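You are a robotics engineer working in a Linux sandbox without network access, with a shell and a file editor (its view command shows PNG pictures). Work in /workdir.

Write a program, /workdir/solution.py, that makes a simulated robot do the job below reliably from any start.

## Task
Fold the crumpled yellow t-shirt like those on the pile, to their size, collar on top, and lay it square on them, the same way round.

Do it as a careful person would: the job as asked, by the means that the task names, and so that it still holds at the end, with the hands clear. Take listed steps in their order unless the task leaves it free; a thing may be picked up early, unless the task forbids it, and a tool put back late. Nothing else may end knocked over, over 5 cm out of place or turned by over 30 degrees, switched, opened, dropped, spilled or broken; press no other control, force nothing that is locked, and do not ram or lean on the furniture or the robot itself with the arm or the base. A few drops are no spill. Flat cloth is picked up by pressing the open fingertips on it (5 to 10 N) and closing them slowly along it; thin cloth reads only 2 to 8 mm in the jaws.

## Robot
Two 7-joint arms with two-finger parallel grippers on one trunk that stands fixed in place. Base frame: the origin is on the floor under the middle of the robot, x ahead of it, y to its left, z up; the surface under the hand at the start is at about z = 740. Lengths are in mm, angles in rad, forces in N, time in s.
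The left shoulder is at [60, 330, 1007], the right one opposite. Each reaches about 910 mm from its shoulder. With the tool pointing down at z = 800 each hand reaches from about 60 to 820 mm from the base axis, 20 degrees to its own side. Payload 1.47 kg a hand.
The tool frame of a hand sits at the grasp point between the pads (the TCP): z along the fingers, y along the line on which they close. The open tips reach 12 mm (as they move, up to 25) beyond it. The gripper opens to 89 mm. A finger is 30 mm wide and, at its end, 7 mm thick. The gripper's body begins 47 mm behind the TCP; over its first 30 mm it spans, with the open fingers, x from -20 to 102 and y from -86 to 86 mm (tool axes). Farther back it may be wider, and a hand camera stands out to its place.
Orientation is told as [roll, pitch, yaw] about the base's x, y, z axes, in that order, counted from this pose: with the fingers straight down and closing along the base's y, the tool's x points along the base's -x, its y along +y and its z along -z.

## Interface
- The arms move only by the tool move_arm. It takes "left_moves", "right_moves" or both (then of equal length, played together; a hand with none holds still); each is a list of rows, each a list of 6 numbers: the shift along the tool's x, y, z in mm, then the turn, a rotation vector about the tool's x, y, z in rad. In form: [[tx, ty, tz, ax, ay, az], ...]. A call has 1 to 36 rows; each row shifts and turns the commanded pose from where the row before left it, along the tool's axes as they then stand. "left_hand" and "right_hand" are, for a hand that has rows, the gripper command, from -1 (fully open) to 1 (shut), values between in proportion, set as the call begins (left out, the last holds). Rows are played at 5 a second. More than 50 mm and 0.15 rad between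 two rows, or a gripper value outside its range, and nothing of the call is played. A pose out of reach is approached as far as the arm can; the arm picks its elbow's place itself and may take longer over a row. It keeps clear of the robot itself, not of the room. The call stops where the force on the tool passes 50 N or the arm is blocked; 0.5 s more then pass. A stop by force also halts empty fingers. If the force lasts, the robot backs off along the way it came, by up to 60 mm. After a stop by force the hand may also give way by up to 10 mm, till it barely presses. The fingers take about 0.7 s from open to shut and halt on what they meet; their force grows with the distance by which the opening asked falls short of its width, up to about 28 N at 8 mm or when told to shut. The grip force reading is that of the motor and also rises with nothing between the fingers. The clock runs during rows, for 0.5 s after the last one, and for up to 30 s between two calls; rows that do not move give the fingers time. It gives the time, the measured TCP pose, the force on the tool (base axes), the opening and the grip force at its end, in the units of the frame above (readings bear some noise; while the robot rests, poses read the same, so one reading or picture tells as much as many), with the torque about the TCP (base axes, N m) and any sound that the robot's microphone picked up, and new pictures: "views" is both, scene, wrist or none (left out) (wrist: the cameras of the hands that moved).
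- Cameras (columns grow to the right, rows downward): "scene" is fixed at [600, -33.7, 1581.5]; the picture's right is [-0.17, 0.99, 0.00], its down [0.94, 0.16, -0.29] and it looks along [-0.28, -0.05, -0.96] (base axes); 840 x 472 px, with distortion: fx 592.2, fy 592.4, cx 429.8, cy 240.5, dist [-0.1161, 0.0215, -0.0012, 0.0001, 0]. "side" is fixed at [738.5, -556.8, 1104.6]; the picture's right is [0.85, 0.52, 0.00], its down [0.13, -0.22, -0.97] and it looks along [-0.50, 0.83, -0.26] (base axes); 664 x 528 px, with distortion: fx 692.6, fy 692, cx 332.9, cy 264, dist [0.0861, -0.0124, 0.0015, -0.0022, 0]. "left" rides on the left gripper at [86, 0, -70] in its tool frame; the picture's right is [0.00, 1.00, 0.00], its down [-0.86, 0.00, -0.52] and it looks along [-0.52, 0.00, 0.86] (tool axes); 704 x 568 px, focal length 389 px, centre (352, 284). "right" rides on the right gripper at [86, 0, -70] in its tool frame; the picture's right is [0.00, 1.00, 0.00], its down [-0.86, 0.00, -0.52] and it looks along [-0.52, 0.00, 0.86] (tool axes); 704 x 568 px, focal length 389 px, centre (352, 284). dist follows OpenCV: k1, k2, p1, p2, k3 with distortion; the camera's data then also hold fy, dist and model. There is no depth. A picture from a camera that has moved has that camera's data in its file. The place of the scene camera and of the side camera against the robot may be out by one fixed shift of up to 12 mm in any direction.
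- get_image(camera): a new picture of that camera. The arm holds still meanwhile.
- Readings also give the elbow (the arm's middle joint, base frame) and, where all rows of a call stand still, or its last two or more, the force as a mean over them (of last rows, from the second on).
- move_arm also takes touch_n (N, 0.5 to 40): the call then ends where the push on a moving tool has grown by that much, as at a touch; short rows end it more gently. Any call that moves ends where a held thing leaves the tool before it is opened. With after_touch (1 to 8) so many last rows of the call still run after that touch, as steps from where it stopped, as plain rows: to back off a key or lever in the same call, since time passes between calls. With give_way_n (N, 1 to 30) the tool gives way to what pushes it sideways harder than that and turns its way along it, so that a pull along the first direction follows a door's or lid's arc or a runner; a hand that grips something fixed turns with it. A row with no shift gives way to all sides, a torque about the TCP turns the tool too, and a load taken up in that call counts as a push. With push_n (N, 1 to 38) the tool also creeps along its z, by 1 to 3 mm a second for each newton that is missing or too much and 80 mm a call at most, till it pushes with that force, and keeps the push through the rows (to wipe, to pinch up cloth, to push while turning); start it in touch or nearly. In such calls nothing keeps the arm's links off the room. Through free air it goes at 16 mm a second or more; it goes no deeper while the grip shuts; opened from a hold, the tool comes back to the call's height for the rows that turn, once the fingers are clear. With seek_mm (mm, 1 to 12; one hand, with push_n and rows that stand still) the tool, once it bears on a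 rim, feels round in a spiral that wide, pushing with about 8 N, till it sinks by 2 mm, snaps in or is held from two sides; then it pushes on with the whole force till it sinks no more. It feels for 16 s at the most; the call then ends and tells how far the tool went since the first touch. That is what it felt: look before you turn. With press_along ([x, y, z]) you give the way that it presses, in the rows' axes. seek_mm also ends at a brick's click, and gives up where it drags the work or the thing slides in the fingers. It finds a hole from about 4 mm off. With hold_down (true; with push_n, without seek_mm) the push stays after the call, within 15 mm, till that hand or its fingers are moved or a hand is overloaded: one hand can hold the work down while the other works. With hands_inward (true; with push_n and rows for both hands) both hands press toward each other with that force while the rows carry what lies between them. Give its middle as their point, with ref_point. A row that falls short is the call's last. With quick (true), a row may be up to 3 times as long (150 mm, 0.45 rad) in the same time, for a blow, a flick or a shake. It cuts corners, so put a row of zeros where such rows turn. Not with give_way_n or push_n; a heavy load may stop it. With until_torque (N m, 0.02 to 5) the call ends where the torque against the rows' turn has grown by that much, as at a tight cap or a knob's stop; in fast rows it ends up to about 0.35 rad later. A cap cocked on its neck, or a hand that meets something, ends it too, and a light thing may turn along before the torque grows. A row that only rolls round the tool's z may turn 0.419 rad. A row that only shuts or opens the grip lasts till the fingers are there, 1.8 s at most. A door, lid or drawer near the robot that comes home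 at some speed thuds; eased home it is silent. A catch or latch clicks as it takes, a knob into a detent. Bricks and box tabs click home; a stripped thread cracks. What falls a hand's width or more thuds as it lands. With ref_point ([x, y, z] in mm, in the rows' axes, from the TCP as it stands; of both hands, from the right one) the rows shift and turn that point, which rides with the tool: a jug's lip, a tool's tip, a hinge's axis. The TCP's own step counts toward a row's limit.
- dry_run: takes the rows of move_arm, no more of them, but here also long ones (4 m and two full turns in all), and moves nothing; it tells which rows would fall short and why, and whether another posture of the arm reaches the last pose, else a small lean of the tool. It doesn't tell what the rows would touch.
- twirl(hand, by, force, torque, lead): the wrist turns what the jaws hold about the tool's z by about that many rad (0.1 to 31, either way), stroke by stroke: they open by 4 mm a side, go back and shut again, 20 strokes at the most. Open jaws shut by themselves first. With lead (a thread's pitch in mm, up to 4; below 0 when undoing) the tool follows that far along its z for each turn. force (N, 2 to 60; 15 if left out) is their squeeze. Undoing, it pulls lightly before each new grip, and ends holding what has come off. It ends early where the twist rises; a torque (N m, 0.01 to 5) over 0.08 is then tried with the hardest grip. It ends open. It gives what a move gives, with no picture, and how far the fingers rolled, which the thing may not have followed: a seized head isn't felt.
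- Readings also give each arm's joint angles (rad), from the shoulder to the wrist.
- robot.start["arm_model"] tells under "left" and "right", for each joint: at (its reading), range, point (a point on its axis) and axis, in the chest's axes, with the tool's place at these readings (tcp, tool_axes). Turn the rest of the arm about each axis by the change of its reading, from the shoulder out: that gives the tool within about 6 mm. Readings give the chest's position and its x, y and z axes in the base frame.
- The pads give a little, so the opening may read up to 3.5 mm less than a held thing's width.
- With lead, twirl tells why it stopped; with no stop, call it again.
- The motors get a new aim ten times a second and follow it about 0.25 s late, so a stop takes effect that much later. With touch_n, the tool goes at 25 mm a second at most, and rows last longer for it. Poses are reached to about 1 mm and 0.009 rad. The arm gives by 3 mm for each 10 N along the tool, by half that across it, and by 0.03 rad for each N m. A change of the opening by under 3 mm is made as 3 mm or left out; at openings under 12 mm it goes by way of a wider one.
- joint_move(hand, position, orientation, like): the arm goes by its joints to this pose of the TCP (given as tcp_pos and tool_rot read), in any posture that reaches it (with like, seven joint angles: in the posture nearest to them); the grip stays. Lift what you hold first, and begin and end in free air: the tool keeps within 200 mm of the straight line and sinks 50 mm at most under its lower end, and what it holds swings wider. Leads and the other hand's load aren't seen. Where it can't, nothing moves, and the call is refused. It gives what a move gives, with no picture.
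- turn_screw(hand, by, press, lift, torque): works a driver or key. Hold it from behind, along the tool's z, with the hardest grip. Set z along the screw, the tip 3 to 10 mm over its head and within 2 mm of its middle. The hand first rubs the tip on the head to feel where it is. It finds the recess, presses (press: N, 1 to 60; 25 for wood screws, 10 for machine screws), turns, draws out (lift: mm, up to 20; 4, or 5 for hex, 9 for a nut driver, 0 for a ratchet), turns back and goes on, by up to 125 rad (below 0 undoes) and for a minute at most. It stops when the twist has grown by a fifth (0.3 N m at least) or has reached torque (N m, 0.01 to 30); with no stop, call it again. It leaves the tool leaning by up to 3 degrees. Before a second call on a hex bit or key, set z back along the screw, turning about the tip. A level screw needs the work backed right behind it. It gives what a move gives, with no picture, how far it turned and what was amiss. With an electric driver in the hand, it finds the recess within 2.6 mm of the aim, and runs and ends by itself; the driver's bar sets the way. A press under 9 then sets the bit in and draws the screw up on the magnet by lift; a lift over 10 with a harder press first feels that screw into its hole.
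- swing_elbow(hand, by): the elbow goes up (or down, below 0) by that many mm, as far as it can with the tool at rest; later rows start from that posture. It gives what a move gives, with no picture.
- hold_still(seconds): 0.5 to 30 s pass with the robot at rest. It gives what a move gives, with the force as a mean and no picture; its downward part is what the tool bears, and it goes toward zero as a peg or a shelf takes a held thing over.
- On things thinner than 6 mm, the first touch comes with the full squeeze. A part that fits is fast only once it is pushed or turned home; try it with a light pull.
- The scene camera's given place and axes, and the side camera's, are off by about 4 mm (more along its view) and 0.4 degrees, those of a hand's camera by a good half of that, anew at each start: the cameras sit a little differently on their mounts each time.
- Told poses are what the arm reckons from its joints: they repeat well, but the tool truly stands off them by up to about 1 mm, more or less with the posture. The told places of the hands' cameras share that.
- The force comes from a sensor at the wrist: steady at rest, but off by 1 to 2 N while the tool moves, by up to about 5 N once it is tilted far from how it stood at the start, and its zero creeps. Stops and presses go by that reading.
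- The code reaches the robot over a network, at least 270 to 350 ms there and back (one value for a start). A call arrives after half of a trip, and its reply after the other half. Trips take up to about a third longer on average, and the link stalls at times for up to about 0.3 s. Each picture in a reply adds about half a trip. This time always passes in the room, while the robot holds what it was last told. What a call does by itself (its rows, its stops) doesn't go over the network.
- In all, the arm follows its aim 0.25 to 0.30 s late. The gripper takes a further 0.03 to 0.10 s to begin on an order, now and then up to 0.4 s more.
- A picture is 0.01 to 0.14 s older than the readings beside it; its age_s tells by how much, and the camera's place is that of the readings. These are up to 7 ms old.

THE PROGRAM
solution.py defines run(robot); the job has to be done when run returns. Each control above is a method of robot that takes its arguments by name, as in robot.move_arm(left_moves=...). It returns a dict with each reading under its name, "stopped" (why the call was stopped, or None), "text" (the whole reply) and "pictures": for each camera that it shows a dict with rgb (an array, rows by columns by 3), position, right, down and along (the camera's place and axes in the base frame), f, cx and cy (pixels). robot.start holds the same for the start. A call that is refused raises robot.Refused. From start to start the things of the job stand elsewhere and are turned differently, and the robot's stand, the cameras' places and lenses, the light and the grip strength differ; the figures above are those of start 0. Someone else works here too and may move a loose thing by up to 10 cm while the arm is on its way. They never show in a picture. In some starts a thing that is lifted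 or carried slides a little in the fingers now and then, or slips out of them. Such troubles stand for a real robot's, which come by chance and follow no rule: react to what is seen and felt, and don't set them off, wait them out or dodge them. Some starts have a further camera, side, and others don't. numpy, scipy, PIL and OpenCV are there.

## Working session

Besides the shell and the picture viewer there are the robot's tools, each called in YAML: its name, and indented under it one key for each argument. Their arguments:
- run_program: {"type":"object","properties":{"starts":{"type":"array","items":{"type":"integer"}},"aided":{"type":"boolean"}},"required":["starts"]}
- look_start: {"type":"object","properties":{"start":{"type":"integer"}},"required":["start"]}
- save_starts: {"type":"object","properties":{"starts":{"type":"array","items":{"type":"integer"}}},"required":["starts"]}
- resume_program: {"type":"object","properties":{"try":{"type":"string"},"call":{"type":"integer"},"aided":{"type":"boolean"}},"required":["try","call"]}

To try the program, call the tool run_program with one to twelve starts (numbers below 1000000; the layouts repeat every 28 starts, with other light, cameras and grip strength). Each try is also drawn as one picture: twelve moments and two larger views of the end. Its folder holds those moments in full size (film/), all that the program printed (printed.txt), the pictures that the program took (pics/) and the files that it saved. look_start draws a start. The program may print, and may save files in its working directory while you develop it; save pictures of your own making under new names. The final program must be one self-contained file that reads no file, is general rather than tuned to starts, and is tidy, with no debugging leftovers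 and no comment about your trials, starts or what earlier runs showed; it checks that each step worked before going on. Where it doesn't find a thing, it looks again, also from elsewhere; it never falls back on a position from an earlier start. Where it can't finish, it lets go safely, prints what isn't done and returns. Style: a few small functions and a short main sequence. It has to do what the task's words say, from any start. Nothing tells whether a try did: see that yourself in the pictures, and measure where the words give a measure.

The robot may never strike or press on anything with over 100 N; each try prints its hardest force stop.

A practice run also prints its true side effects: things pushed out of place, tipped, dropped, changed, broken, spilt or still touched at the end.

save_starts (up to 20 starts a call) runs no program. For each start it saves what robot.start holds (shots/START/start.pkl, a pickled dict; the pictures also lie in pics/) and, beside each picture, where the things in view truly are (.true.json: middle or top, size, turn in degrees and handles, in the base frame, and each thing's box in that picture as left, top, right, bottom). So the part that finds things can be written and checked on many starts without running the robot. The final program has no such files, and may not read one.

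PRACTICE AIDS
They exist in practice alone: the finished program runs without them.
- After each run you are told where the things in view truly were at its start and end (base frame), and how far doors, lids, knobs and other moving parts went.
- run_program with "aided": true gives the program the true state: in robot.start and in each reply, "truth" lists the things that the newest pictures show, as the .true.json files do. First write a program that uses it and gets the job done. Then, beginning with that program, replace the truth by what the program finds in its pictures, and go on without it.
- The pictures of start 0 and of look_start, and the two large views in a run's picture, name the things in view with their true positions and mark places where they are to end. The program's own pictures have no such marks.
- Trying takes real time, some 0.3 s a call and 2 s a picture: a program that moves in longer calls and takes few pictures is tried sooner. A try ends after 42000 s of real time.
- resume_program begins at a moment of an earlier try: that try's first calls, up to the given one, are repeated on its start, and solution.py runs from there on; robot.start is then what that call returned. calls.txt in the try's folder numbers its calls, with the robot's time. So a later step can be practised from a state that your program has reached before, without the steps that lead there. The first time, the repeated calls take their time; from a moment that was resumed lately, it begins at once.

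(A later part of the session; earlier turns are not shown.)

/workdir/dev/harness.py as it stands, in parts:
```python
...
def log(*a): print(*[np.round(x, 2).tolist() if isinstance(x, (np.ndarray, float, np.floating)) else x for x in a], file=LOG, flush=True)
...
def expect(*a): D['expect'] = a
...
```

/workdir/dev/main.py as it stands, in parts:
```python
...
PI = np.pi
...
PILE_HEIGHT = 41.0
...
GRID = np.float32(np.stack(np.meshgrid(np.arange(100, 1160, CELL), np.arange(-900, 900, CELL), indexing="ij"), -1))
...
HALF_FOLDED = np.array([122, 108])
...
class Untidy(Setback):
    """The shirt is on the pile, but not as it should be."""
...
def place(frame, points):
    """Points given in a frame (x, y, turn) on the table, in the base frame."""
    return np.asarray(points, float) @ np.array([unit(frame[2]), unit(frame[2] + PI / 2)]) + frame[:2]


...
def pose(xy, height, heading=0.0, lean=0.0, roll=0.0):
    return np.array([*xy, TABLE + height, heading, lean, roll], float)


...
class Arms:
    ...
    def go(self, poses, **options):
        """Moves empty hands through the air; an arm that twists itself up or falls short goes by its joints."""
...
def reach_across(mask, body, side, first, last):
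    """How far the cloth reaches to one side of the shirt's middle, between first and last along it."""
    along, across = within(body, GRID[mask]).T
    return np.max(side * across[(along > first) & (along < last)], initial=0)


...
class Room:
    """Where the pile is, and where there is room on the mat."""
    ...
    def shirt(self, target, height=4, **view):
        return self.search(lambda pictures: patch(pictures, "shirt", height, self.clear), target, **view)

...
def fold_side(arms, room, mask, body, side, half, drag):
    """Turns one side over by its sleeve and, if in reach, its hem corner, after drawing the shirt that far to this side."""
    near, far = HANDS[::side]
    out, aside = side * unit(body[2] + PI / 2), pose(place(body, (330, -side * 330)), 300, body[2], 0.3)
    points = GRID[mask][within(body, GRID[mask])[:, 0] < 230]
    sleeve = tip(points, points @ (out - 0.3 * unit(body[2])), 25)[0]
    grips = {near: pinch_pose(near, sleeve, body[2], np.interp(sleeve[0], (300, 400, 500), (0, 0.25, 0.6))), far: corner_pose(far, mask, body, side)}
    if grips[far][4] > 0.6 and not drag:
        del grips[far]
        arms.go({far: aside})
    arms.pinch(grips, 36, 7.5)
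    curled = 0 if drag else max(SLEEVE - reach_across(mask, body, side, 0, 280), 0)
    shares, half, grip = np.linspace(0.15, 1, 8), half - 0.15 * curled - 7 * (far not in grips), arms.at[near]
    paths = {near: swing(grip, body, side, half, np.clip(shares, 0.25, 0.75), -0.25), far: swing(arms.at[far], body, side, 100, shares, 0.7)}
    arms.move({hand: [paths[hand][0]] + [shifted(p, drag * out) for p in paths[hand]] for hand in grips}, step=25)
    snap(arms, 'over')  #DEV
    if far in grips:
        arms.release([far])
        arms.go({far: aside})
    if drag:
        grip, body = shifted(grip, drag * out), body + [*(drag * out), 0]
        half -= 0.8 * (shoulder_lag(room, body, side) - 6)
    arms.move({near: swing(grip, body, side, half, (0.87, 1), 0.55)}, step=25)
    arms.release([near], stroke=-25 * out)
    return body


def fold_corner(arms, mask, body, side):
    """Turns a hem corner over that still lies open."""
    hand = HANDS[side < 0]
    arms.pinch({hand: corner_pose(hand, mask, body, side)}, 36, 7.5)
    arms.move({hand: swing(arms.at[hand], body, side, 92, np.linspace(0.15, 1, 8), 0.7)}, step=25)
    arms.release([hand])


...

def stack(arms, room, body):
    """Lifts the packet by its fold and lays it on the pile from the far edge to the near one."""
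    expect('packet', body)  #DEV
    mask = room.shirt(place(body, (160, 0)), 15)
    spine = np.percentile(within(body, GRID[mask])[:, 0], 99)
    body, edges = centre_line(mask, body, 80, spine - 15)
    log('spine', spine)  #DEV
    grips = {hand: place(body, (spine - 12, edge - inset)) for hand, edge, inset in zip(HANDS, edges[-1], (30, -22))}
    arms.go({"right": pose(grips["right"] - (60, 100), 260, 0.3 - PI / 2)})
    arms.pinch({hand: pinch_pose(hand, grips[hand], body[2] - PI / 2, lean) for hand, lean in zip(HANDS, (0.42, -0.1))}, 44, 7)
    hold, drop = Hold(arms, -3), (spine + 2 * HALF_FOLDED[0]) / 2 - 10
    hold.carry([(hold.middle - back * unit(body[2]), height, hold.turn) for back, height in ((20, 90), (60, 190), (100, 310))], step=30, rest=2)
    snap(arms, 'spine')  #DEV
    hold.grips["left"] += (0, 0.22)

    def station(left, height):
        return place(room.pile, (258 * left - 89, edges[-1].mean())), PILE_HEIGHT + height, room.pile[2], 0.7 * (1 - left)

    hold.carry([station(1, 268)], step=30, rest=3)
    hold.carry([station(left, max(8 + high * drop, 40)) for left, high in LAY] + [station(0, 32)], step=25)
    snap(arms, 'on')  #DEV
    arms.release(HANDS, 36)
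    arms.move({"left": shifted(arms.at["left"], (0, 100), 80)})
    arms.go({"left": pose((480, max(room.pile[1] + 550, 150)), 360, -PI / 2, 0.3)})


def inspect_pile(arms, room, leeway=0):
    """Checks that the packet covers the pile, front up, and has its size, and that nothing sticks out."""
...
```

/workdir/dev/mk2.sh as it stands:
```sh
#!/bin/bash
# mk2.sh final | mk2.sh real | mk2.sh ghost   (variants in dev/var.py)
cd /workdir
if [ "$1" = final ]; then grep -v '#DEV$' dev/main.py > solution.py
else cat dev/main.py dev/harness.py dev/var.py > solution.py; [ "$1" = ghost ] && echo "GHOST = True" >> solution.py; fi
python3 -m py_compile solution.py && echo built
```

```bash
cd /workdir; python3 - <<'E'
s=open('dev/main.py').read()
def rep(a,b):
    global s
    assert s.count(a)==1,(a,s.count(a)); s=s.replace(a,b)
rep("7 * (far not in grips)","10 * (far not in grips)")
rep("body, side, 92, np.linspace","body, side, 80, np.linspace")
rep('''    arms.go({"left": pose((480, max(room.pile[1] + 550, 150)), 360, -PI / 2, 0.3)})
''','''

def inspect_side(arms, room):
    """Checks at a slant, as the left hand withdraws, that the corner folded last doesn't hang down the pile's side."""
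    expect('packet', np.r_[place(room.pile, (-120, 0)), room.pile[2]])  #DEV
    mask = room.shirt(room.pile[:2], PILE_HEIGHT, hands=["left"], apart=520, lean=1.0)
    arms.go({"left": pose((480, max(room.pile[1] + 550, 150)), 360, -PI / 2, 0.3)})
    log('slant', reach_across(mask, room.pile, 1, -150, 150) - HALF_FOLDED[1])  #DEV
    if reach_across(mask, room.pile, 1, -150, 150) > HALF_FOLDED[1] + 30:
        raise Untidy("a corner hangs down beside the pile")
''')
rep('''    stack(arms, room, body)
    inspect_pile(arms, room)
''','''    stack(arms, room, body)
    inspect_side(arms, room)
    inspect_pile(arms, room)
''')
open('dev/main.py','w').write(s)
E
cat > dev/var.py <<'E'
V = {}
GHOSTS = {}
def job(robot):
    arms = Arms(robot); room = Room.__new__(Room); room.arms = arms
    room.pile = np.array([638, -291, np.radians(-1)]); room.clear = GRID[..., 1] > -490
    try: inspect_side(arms, room); print('passed')
    except Setback as why: print(why)
E
dev/mk2.sh real; tail -3 runs/044_start225679/calls.txt; sed -n '/^def stack/,/^def inspect_pile/p' dev/main.py
```

```text
built
151 363.2 s move_arm
152 369.1 s move_arm
153 369.4 s get_image
def stack(arms, room, body):
    """Lifts the packet by its fold and lays it on the pile from the far edge to the near one."""
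    expect('packet', body)  #DEV
    mask = room.shirt(place(body, (160, 0)), 15)
    spine = np.percentile(within(body, GRID[mask])[:, 0], 99)
    body, edges = centre_line(mask, body, 80, spine - 15)
    log('spine', spine)  #DEV
    grips = {hand: place(body, (spine - 12, edge - inset)) for hand, edge, inset in zip(HANDS, edges[-1], (30, -22))}
    arms.go({"right": pose(grips["right"] - (60, 100), 260, 0.3 - PI / 2)})
    arms.pinch({hand: pinch_pose(hand, grips[hand], body[2] - PI / 2, lean) for hand, lean in zip(HANDS, (0.42, -0.1))}, 44, 7)
    hold, drop = Hold(arms, -3), (spine + 2 * HALF_FOLDED[0]) / 2 - 10
    hold.carry([(hold.middle - back * unit(body[2]), height, hold.turn) for back, height in ((20, 90), (60, 190), (100, 310))], step=30, rest=2)
    snap(arms, 'spine')  #DEV
    hold.grips["left"] += (0, 0.22)

    def station(left, height):
        return place(room.pile, (258 * left - 89, edges[-1].mean())), PILE_HEIGHT + height, room.pile[2], 0.7 * (1 - left)

    hold.carry([station(1, 268)], step=30, rest=3)
    hold.carry([station(left, max(8 + high * drop, 40)) for left, high in LAY] + [station(0, 32)], step=25)
    snap(arms, 'on')  #DEV
    arms.release(HANDS, 36)
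    arms.move({"left": shifted(arms.at["left"], (0, 100), 80)})


def inspect_side(arms, room):
    """Checks at a slant, as the left hand withdraws, that the corner folded last doesn't hang down the pile's side."""
    expect('packet', np.r_[place(room.pile, (-120, 0)), room.pile[2]])  #DEV
    mask = room.shirt(room.pile[:2], PILE_HEIGHT, hands=["left"], apart=520, lean=1.0)
    arms.go({"left": pose((480, max(room.pile[1] + 550, 150)), 360, -PI / 2, 0.3)})
    log('slant', reach_across(mask, room.pile, 1, -150, 150) - HALF_FOLDED[1])  #DEV
    if reach_across(mask, room.pile, 1, -150, 150) > HALF_FOLDED[1] + 30:
        raise Untidy("a corner hangs down beside the pile")


def inspect_pile(arms, room, leeway=0):
```

resume_program:
  try: "044_start225679"
  call: 153
  aided: true

```text
start 225679: the program ran to its end; ended at 375 s after 3 calls; force stops 0; side effects: none; picture: runs/045_start225679/film.png
truly, at the start (base frame, mm): yellow t-shirt middle [645.0, 217.0, 766.0], its own corners (two of the hem, then the upper outer ends) [[591.0, 192.0, 746.0], [616.0, 240.0, 742.0], [656.0, 184.0, 741.0], [638.0, 363.0, 747.0]], the middle of its top edge [684.0, 257.0, 742.0], 21% lying open
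truly, at the end (base frame, mm): yellow t-shirt middle [633.0, -282.0, 793.0], its own corners (two of the hem, then the upper outer ends) [[712.0, -173.0, 742.0], [705.0, -349.0, 784.0], [690.0, -337.0, 793.0], [665.0, -255.0, 794.0]], the middle of its top edge [767.0, -292.0, 769.0], 29% lying open; folded teal t-shirt middle [638.0, -291.0, 771.0], turned -91.0 degrees
a corner hangs down beside the pile
```

```bash
cd /workdir; cat runs/045_start225679/log.txt | cut -c1-220; ls runs/045_start225679/pics; cp $(ls runs/045_start225679/pics/*_left.png | tail -1) /tmp/s.png
```

```text
variant {}
[1] inspect_side.look.go t=371.8 | l [638, 196, 1206] [-1.57, 1.0, 0.0] F[-0.3, 0.2, -1.7] o88.8 J[-0.2, 0.5, 0.0, 1.0, 1.0, 1.8, -1.6]
      truth [[712, -173, 742], [705, -349, 784], [690, -337, 793], [665, -255, 794]] neck [767, -292, 769] top 822.0 open 0.29
[3] inspect_side.go t=374.7 | l [480, 259, 1100] [-1.57, 0.3, 0.0] F[-0.5, 0.3, -0.6] o88.8 J[-0.1, -0.2, 0.1, 1.8, 0.3, 1.5, -1.6]
      truth [[712, -173, 742], [705, -349, 784], [690, -337, 793], [665, -255, 794]] neck [767, -292, 769] top 822.0 open 0.29
slant 42.27
188_right.json
188_right.png
190_left.json
190_left.png
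```

View /tmp/s.png

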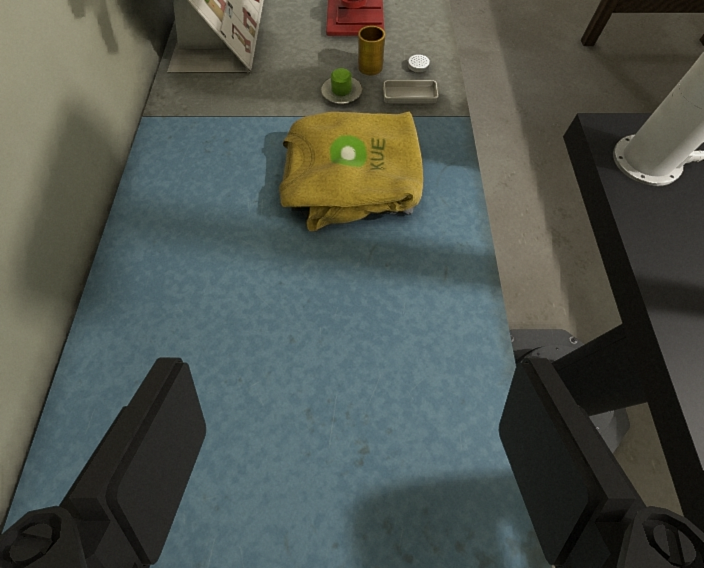

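```bash
cd /workdir; dev/mk2.sh final; cp solution.py dev/final_046.py; cp dev/main.py dev/main_046.py; grep -c 'DEV\|GHOST\|expect(\|truth' solution.py; python3 -c "print([s%28 for s in (71231,480255,812027,333339,107723,640843,903833,58849,374070,266639,304317,118281)])"
```

```text
built
0
[27, 27, 27, 27, 7, 7, 21, 21, 18, 23, 13, 9]
```

run_program:
  starts: [71231,480255,812027,333339,107723,640843,903833,58849,374070,266639,304317,118281]
  aided: false

```text
start 71231: the program ran to its end; ended at 379 s after 153 calls; force stops 0; side effects: none; picture: runs/046_start71231/film.png
truly, at the start (base frame, mm): yellow t-shirt middle [645.0, 217.0, 766.0], its own corners (two of the hem, then the upper outer ends) [[591.0, 192.0, 746.0], [616.0, 240.0, 742.0], [656.0, 184.0, 741.0], [638.0, 363.0, 747.0]], the middle of its top edge [684.0, 257.0, 742.0], 21% lying open
truly, at the end (base frame, mm): yellow t-shirt middle [642.0, -290.0, 795.0], its own corners (two of the hem, then the upper outer ends) [[719.0, -230.0, 784.0], [740.0, -343.0, 783.0], [701.0, -294.0, 785.0], [668.0, -276.0, 791.0]], the middle of its top edge [772.0, -290.0, 774.0], 28% lying open; folded teal t-shirt middle [646.0, -290.0, 771.0], turned -88.0 degrees
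The shirt lies folded on the pile.

start 480255: the program ran to its end; ended at 367 s after 151 calls; force stops 0; side effects: none; picture: runs/046_start480255/film.png
truly, at the start (base frame, mm): yellow t-shirt middle [645.0, 217.0, 766.0], its own corners (two of the hem, then the upper outer ends) [[591.0, 192.0, 746.0], [616.0, 240.0, 742.0], [656.0, 184.0, 741.0], [638.0, 363.0, 747.0]], the middle of its top edge [684.0, 257.0, 742.0], 21% lying open
truly, at the end (base frame, mm): yellow t-shirt middle [637.0, -290.0, 794.0], its own corners (two of the hem, then the upper outer ends) [[733.0, -195.0, 784.0], [716.0, -369.0, 789.0], [705.0, -336.0, 787.0], [674.0, -278.0, 786.0]], the middle of its top edge [769.0, -270.0, 776.0], 30% lying open; folded teal t-shirt middle [645.0, -291.0, 771.0], turned -87.0 degrees
The shirt lies folded on the pile.

start 812027: the program ran to its end; ended at 357 s after 151 calls; force stops 0; side effects: none; picture: runs/046_start812027/film.png
truly, at the start (base frame, mm): yellow t-shirt middle [645.0, 217.0, 766.0], its own corners (two of the hem, then the upper outer ends) [[591.0, 192.0, 746.0], [616.0, 240.0, 742.0], [656.0, 184.0, 741.0], [638.0, 363.0, 747.0]], the middle of its top edge [684.0, 257.0, 742.0], 21% lying open; folded teal t-shirt middle [641.0, -288.0, 771.0], turned -89.0 degrees; folded grey t-shirt middle [639.0, -296.0, 750.0], turned -91.0 degrees
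truly, at the end (base frame, mm): yellow t-shirt middle [635.0, -290.0, 794.0], its own corners (two of the hem, then the upper outer ends) [[719.0, -225.0, 786.0], [731.0, -341.0, 787.0], [689.0, -281.0, 787.0], [669.0, -273.0, 787.0]], the middle of its top edge [766.0, -289.0, 776.0], 29% lying open; folded teal t-shirt middle [641.0, -292.0, 771.0], turned -87.0 degrees
The shirt lies folded on the pile.

start 333339: the program ran to its end; ended at 376 s after 151 calls; force stops 0; side effects: none; picture: runs/046_start333339/film.png
truly, at the start (base frame, mm): yellow t-shirt middle [645.0, 217.0, 766.0], its own corners (two of the hem, then the upper outer ends) [[591.0, 192.0, 746.0], [616.0, 240.0, 742.0], [656.0, 184.0, 741.0], [638.0, 363.0, 747.0]], the middle of its top edge [684.0, 257.0, 742.0], 21% lying open; folded teal t-shirt middle [641.0, -288.0, 771.0], turned -89.0 degrees; folded grey t-shirt middle [639.0, -296.0, 750.0], turned -91.0 degrees
truly, at the end (base frame, mm): yellow t-shirt middle [642.0, -280.0, 794.0], its own corners (two of the hem, then the upper outer ends) [[746.0, -191.0, 785.0], [745.0, -349.0, 787.0], [698.0, -353.0, 799.0], [689.0, -282.0, 798.0]], the middle of its top edge [763.0, -292.0, 782.0], 29% lying open; folded teal t-shirt middle [645.0, -282.0, 771.0], turned -87.0 degrees
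The shirt lies folded on the pile.

start 107723: the program ran to its end; ended at 341 s after 135 calls; force stops 0; side effects: none; picture: runs/046_start107723/film.png
truly, at the start (base frame, mm): yellow t-shirt middle [487.0, 427.0, 766.0], its own corners (two of the hem, then the upper outer ends) [[428.0, 420.0, 746.0], [466.0, 458.0, 742.0], [487.0, 392.0, 741.0], [527.0, 568.0, 747.0]], the middle of its top edge [537.0, 453.0, 742.0], 20% lying open; folded teal t-shirt middle [441.0, -88.0, 771.0], turned -89.0 degrees; folded grey t-shirt middle [439.0, -96.0, 750.0], turned -91.0 degrees
truly, at the end (base frame, mm): yellow t-shirt middle [448.0, -90.0, 793.0], its own corners (two of the hem, then the upper outer ends) [[536.0, -15.0, 786.0], [528.0, -139.0, 786.0], [503.0, -66.0, 800.0], [498.0, -91.0, 798.0]], the middle of its top edge [571.0, -92.0, 761.0], 29% lying open
The shirt lies folded on the pile.

start 640843: the program ran to its end; ended at 330 s after 136 calls; force stops 0; side effects: none; picture: runs/046_start640843/film.png
truly, at the start (base frame, mm): yellow t-shirt middle [487.0, 427.0, 766.0], its own corners (two of the hem, then the upper outer ends) [[428.0, 420.0, 746.0], [466.0, 458.0, 742.0], [487.0, 392.0, 741.0], [527.0, 568.0, 747.0]], the middle of its top edge [537.0, 453.0, 742.0], 20% lying open; folded teal t-shirt middle [441.0, -88.0, 771.0], turned -89.0 degrees; folded grey t-shirt middle [439.0, -96.0, 750.0], turned -91.0 degrees
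truly, at the end (base frame, mm): yellow t-shirt middle [434.0, -86.0, 793.0], its own corners (two of the hem, then the upper outer ends) [[563.0, -26.0, 787.0], [538.0, -131.0, 786.0], [481.0, -63.0, 794.0], [456.0, -99.0, 787.0]], the middle of its top edge [559.0, -84.0, 783.0], 28% lying open
The shirt lies folded on the pile.

start 903833: the program ran to its end; ended at 329 s after 135 calls; force stops 0; side effects: none; picture: runs/046_start903833/film.png
truly, at the start (base frame, mm): yellow t-shirt middle [472.0, 316.0, 766.0], its own corners (two of the hem, then the upper outer ends) [[420.0, 286.0, 746.0], [440.0, 336.0, 742.0], [486.0, 284.0, 741.0], [452.0, 460.0, 747.0]], the middle of its top edge [507.0, 359.0, 742.0], 20% lying open; folded teal t-shirt middle [441.0, -188.0, 771.0], turned -89.0 degrees; folded grey t-shirt middle [439.0, -196.0, 750.0], turned -91.0 degrees
truly, at the end (base frame, mm): yellow t-shirt middle [430.0, -181.0, 796.0], its own corners (two of the hem, then the upper outer ends) [[531.0, -142.0, 788.0], [511.0, -211.0, 783.0], [481.0, -158.0, 799.0], [469.0, -186.0, 790.0]], the middle of its top edge [564.0, -192.0, 781.0], 28% lying open
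The shirt lies folded on the pile.

start 58849: the program ran to its end; ended at 341 s after 134 calls; force stops 0; side effects: none; picture: runs/046_start58849/film.png
truly, at the start (base frame, mm): yellow t-shirt middle [472.0, 316.0, 766.0], its own corners (two of the hem, then the upper outer ends) [[420.0, 286.0, 746.0], [440.0, 336.0, 742.0], [486.0, 284.0, 741.0], [452.0, 460.0, 747.0]], the middle of its top edge [507.0, 359.0, 742.0], 20% lying open; folded teal t-shirt middle [441.0, -188.0, 771.0], turned -89.0 degrees; folded grey t-shirt middle [439.0, -196.0, 750.0], turned -91.0 degrees
truly, at the end (base frame, mm): yellow t-shirt middle [429.0, -188.0, 795.0], its own corners (two of the hem, then the upper outer ends) [[525.0, -122.0, 787.0], [520.0, -221.0, 783.0], [489.0, -197.0, 790.0], [453.0, -219.0, 799.0]], the middle of its top edge [557.0, -189.0, 783.0], 27% lying open
The shirt lies folded on the pile.

start 374070: the program ran to its end; ended at 375 s after 157 calls; force stops 0; side effects: none; picture: runs/046_start374070/film.png
truly, at the start (base frame, mm): yellow t-shirt middle [572.0, -162.0, 766.0], its own corners (two of the hem, then the upper outer ends) [[512.0, -165.0, 746.0], [553.0, -130.0, 742.0], [569.0, -197.0, 741.0], [621.0, -25.0, 747.0]], the middle of its top edge [623.0, -140.0, 742.0], 20% lying open; folded teal t-shirt middle [491.0, -638.0, 771.0], turned -89.0 degrees; folded grey t-shirt middle [489.0, -646.0, 750.0], turned -91.0 degrees
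truly, at the end (base frame, mm): yellow t-shirt middle [507.0, -633.0, 794.0], its own corners (two of the hem, then the upper outer ends) [[642.0, -588.0, 788.0], [611.0, -675.0, 788.0], [557.0, -626.0, 788.0], [563.0, -611.0, 794.0]], the middle of its top edge [618.0, -628.0, 790.0], 27% lying open; folded teal t-shirt middle [508.0, -635.0, 771.0], turned -87.0 degrees
The shirt lies folded on the pile.

start 266639: the program ran to its end; ended at 392 s after 161 calls; force stops 0; side effects: none; picture: runs/046_start266639/film.png
truly, at the start (base frame, mm): yellow t-shirt middle [598.0, -144.0, 766.0], its own corners (two of the hem, then the upper outer ends) [[540.0, -156.0, 746.0], [574.0, -115.0, 742.0], [602.0, -178.0, 741.0], [624.0, 0.0, 747.0]], the middle of its top edge [645.0, -113.0, 742.0], 20% lying open
truly, at the end (base frame, mm): yellow t-shirt middle [614.0, -542.0, 794.0], its own corners (two of the hem, then the upper outer ends) [[705.0, -507.0, 792.0], [713.0, -581.0, 786.0], [689.0, -526.0, 786.0], [663.0, -518.0, 793.0]], the middle of its top edge [740.0, -538.0, 770.0], 28% lying open; folded teal t-shirt middle [612.0, -539.0, 771.0], turned -86.0 degrees
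The shirt lies folded on the pile.

start 304317: the program ran to its end; ended at 384 s after 154 calls; force stops 0; side effects: none; picture: runs/046_start304317/film.png
truly, at the start (base frame, mm): yellow t-shirt middle [581.0, -29.0, 766.0], its own corners (two of the hem, then the upper outer ends) [[523.0, -45.0, 746.0], [555.0, -2.0, 742.0], [587.0, -63.0, 741.0], [596.0, 117.0, 747.0]], the middle of its top edge [625.0, 5.0, 742.0], 20% lying open; folded teal t-shirt middle [591.0, -438.0, 771.0], turned -89.0 degrees
truly, at the end (base frame, mm): yellow t-shirt middle [593.0, -429.0, 794.0], its own corners (two of the hem, then the upper outer ends) [[705.0, -397.0, 789.0], [711.0, -472.0, 785.0], [620.0, -428.0, 786.0], [634.0, -399.0, 797.0]], the middle of its top edge [718.0, -428.0, 783.0], 26% lying open; folded teal t-shirt middle [602.0, -433.0, 771.0], turned -87.0 degrees
The shirt lies folded on the pile.

start 118281: the program ran to its end; ended at 355 s after 144 calls; force stops 0; side effects: none; picture: runs/046_start118281/film.png
truly, at the start (base frame, mm): yellow t-shirt middle [428.0, -56.0, 766.0], its own corners (two of the hem, then the upper outer ends) [[374.0, -81.0, 746.0], [398.0, -33.0, 742.0], [439.0, -89.0, 741.0], [420.0, 90.0, 747.0]], the middle of its top edge [466.0, -16.0, 742.0], 20% lying open; folded teal t-shirt middle [441.0, -488.0, 771.0], turned -89.0 degrees; folded grey t-shirt middle [439.0, -496.0, 750.0], turned -91.0 degrees
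truly, at the end (base frame, mm): yellow t-shirt middle [445.0, -484.0, 793.0], its own corners (two of the hem, then the upper outer ends) [[565.0, -410.0, 787.0], [567.0, -530.0, 785.0], [479.0, -465.0, 790.0], [474.0, -502.0, 786.0]], the middle of its top edge [565.0, -479.0, 781.0], 28% lying open
The shirt lies folded on the pile.
```

```bash
cd /workdir && cmp solution.py dev/final_046.py && echo same && python3 dev/judge.py 046 71231:646,-290,-88 480255:645,-291,-87 812027:641,-292,-87 333339:645,-282,-87 374070:508,-635,-87 266639:612,-539,-86 304317:602,-433,-87; cat dev/judge.py; ls
```

```text
same
107723 L7 edges(near,right,far,left) [-3 10  9  2] size 226 x 249 fill 0.90 ang -0.2 stick [5 9 7 4]
118281 L9 edges(near,right,far,left) [-7 -6 10  4] size 213 x 245 fill 0.92 ang 1.9 stick [ 3  2 10  5]
266639 L23 edges(near,right,far,left) [-7 12  6 -8] size 218 x 243 fill 0.89 ang -0.2 stick [ 4 11  5  2]
304317 L13 edges(near,right,far,left) [ 3 -7 -3 -5] size 197 x 244 fill 0.93 ang -3.0 stick [3 6 6 3]
333339 L27 edges(near,right,far,left) [-3  5  4 18] size 227 x 239 fill 0.94 ang -3.0 stick [4 9 9 8]
374070 L18 edges(near,right,far,left) [-7  4 12  4] size 223 x 242 fill 0.88 ang -7.8 stick [ 4 10 17  3]
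480255 L27 edges(near,right,far,left) [8 5 5 5] size 223 x 257 fill 0.89 ang 1.8 stick [ 5 10 10  4]
58849 L21 edges(near,right,far,left) [11 -4 -4  5] size 204 x 255 fill 0.92 ang -3.8 stick [ 2  6  7 10]
640843 L7 edges(near,right,far,left) [ 2  4  8 -4] size 210 x 249 fill 0.92 ang -3.3 stick [ 5  8 11  4]
71231 L27 edges(near,right,far,left) [-2  5  6  6] size 221 x 247 fill 0.91 ang -2.0 stick [5 6 6 8]
812027 L27 edges(near,right,far,left) [-4 11  4  4] size 231 x 241 fill 0.89 ang 1.9 stick [ 3 12  7  5]
903833 L21 edges(near,right,far,left) [-1 -2 10  5] size 209 x 261 fill 0.89 ang -6.4 stick [4 9 7 5]
# judge.py RUN start:x,y,yaw ...  (true end place of the teal shirt where it was slid) -> /tmp/f.png + measures, for unaided runs
import sys,glob
sys.path.insert(0,'/workdir/dev')
from show import *
M={}; exec(''.join(l for l in open('/workdir/dev/main.py') if not l.rstrip().endswith('#DEV')),M)
moved={int(a.split(':')[0]):eval(a.split(':')[1]) for a in sys.argv[2:]}; ims=[];names=[]
for d in sorted(glob.glob(f'/workdir/runs/{sys.argv[1]}_*')):
    st=int(d.split('start')[1]); px,py,yaw=moved.get(st,(*PILE[st%28],-89)); fr=np.array([px,py,np.radians(yaw+90)])
    p=load(sorted(glob.glob(d+'/pics/*_right.png'))[-1])
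    q=M['within'](fr,M['GRID'][M['patch']([p],'shirt',53)]); r=cv2.minAreaRect(np.float32(q))
    out=np.r_[-q.min(0),q.max(0)]; bulk=np.r_[-np.percentile(q,3,0),np.percentile(q,97,0)]; half=np.array([122,107.5]*2)
    print(st,'L%d'%(st%28),'edges(near,right,far,left)',(out-half).round().astype(int),'size %d x %d fill %.2f ang %.1f'%(*sorted(r[1]),len(q)*4/np.prod(r[1]),(r[2]+45)%90-45),'stick',(out-bulk-.06*half).round().astype(int))
    x=(px-170,px+170); y=(py-170,py+170); s=340/380
    im=ortho(p,793,x,y,s); im=np.clip(im*(212/np.percentile(im[...,0],97)),0,255).astype(np.uint8)
    c=M['place'](fr,[(122,107.5),(122,-107.5),(-122,-107.5),(-122,107.5)])
    cv2.polylines(im,[np.int32([((y[1]-b)/s,(x[1]-a)/s) for a,b in c])],True,(255,0,0),1)
    ims.append(im[:,:,::-1].copy()); names.append(f'{st} L{st%28}')
mont(ims,'/tmp/f.png',4,380,names)
__pycache__
dev
pics
runs
shots
solution.py
start0
```

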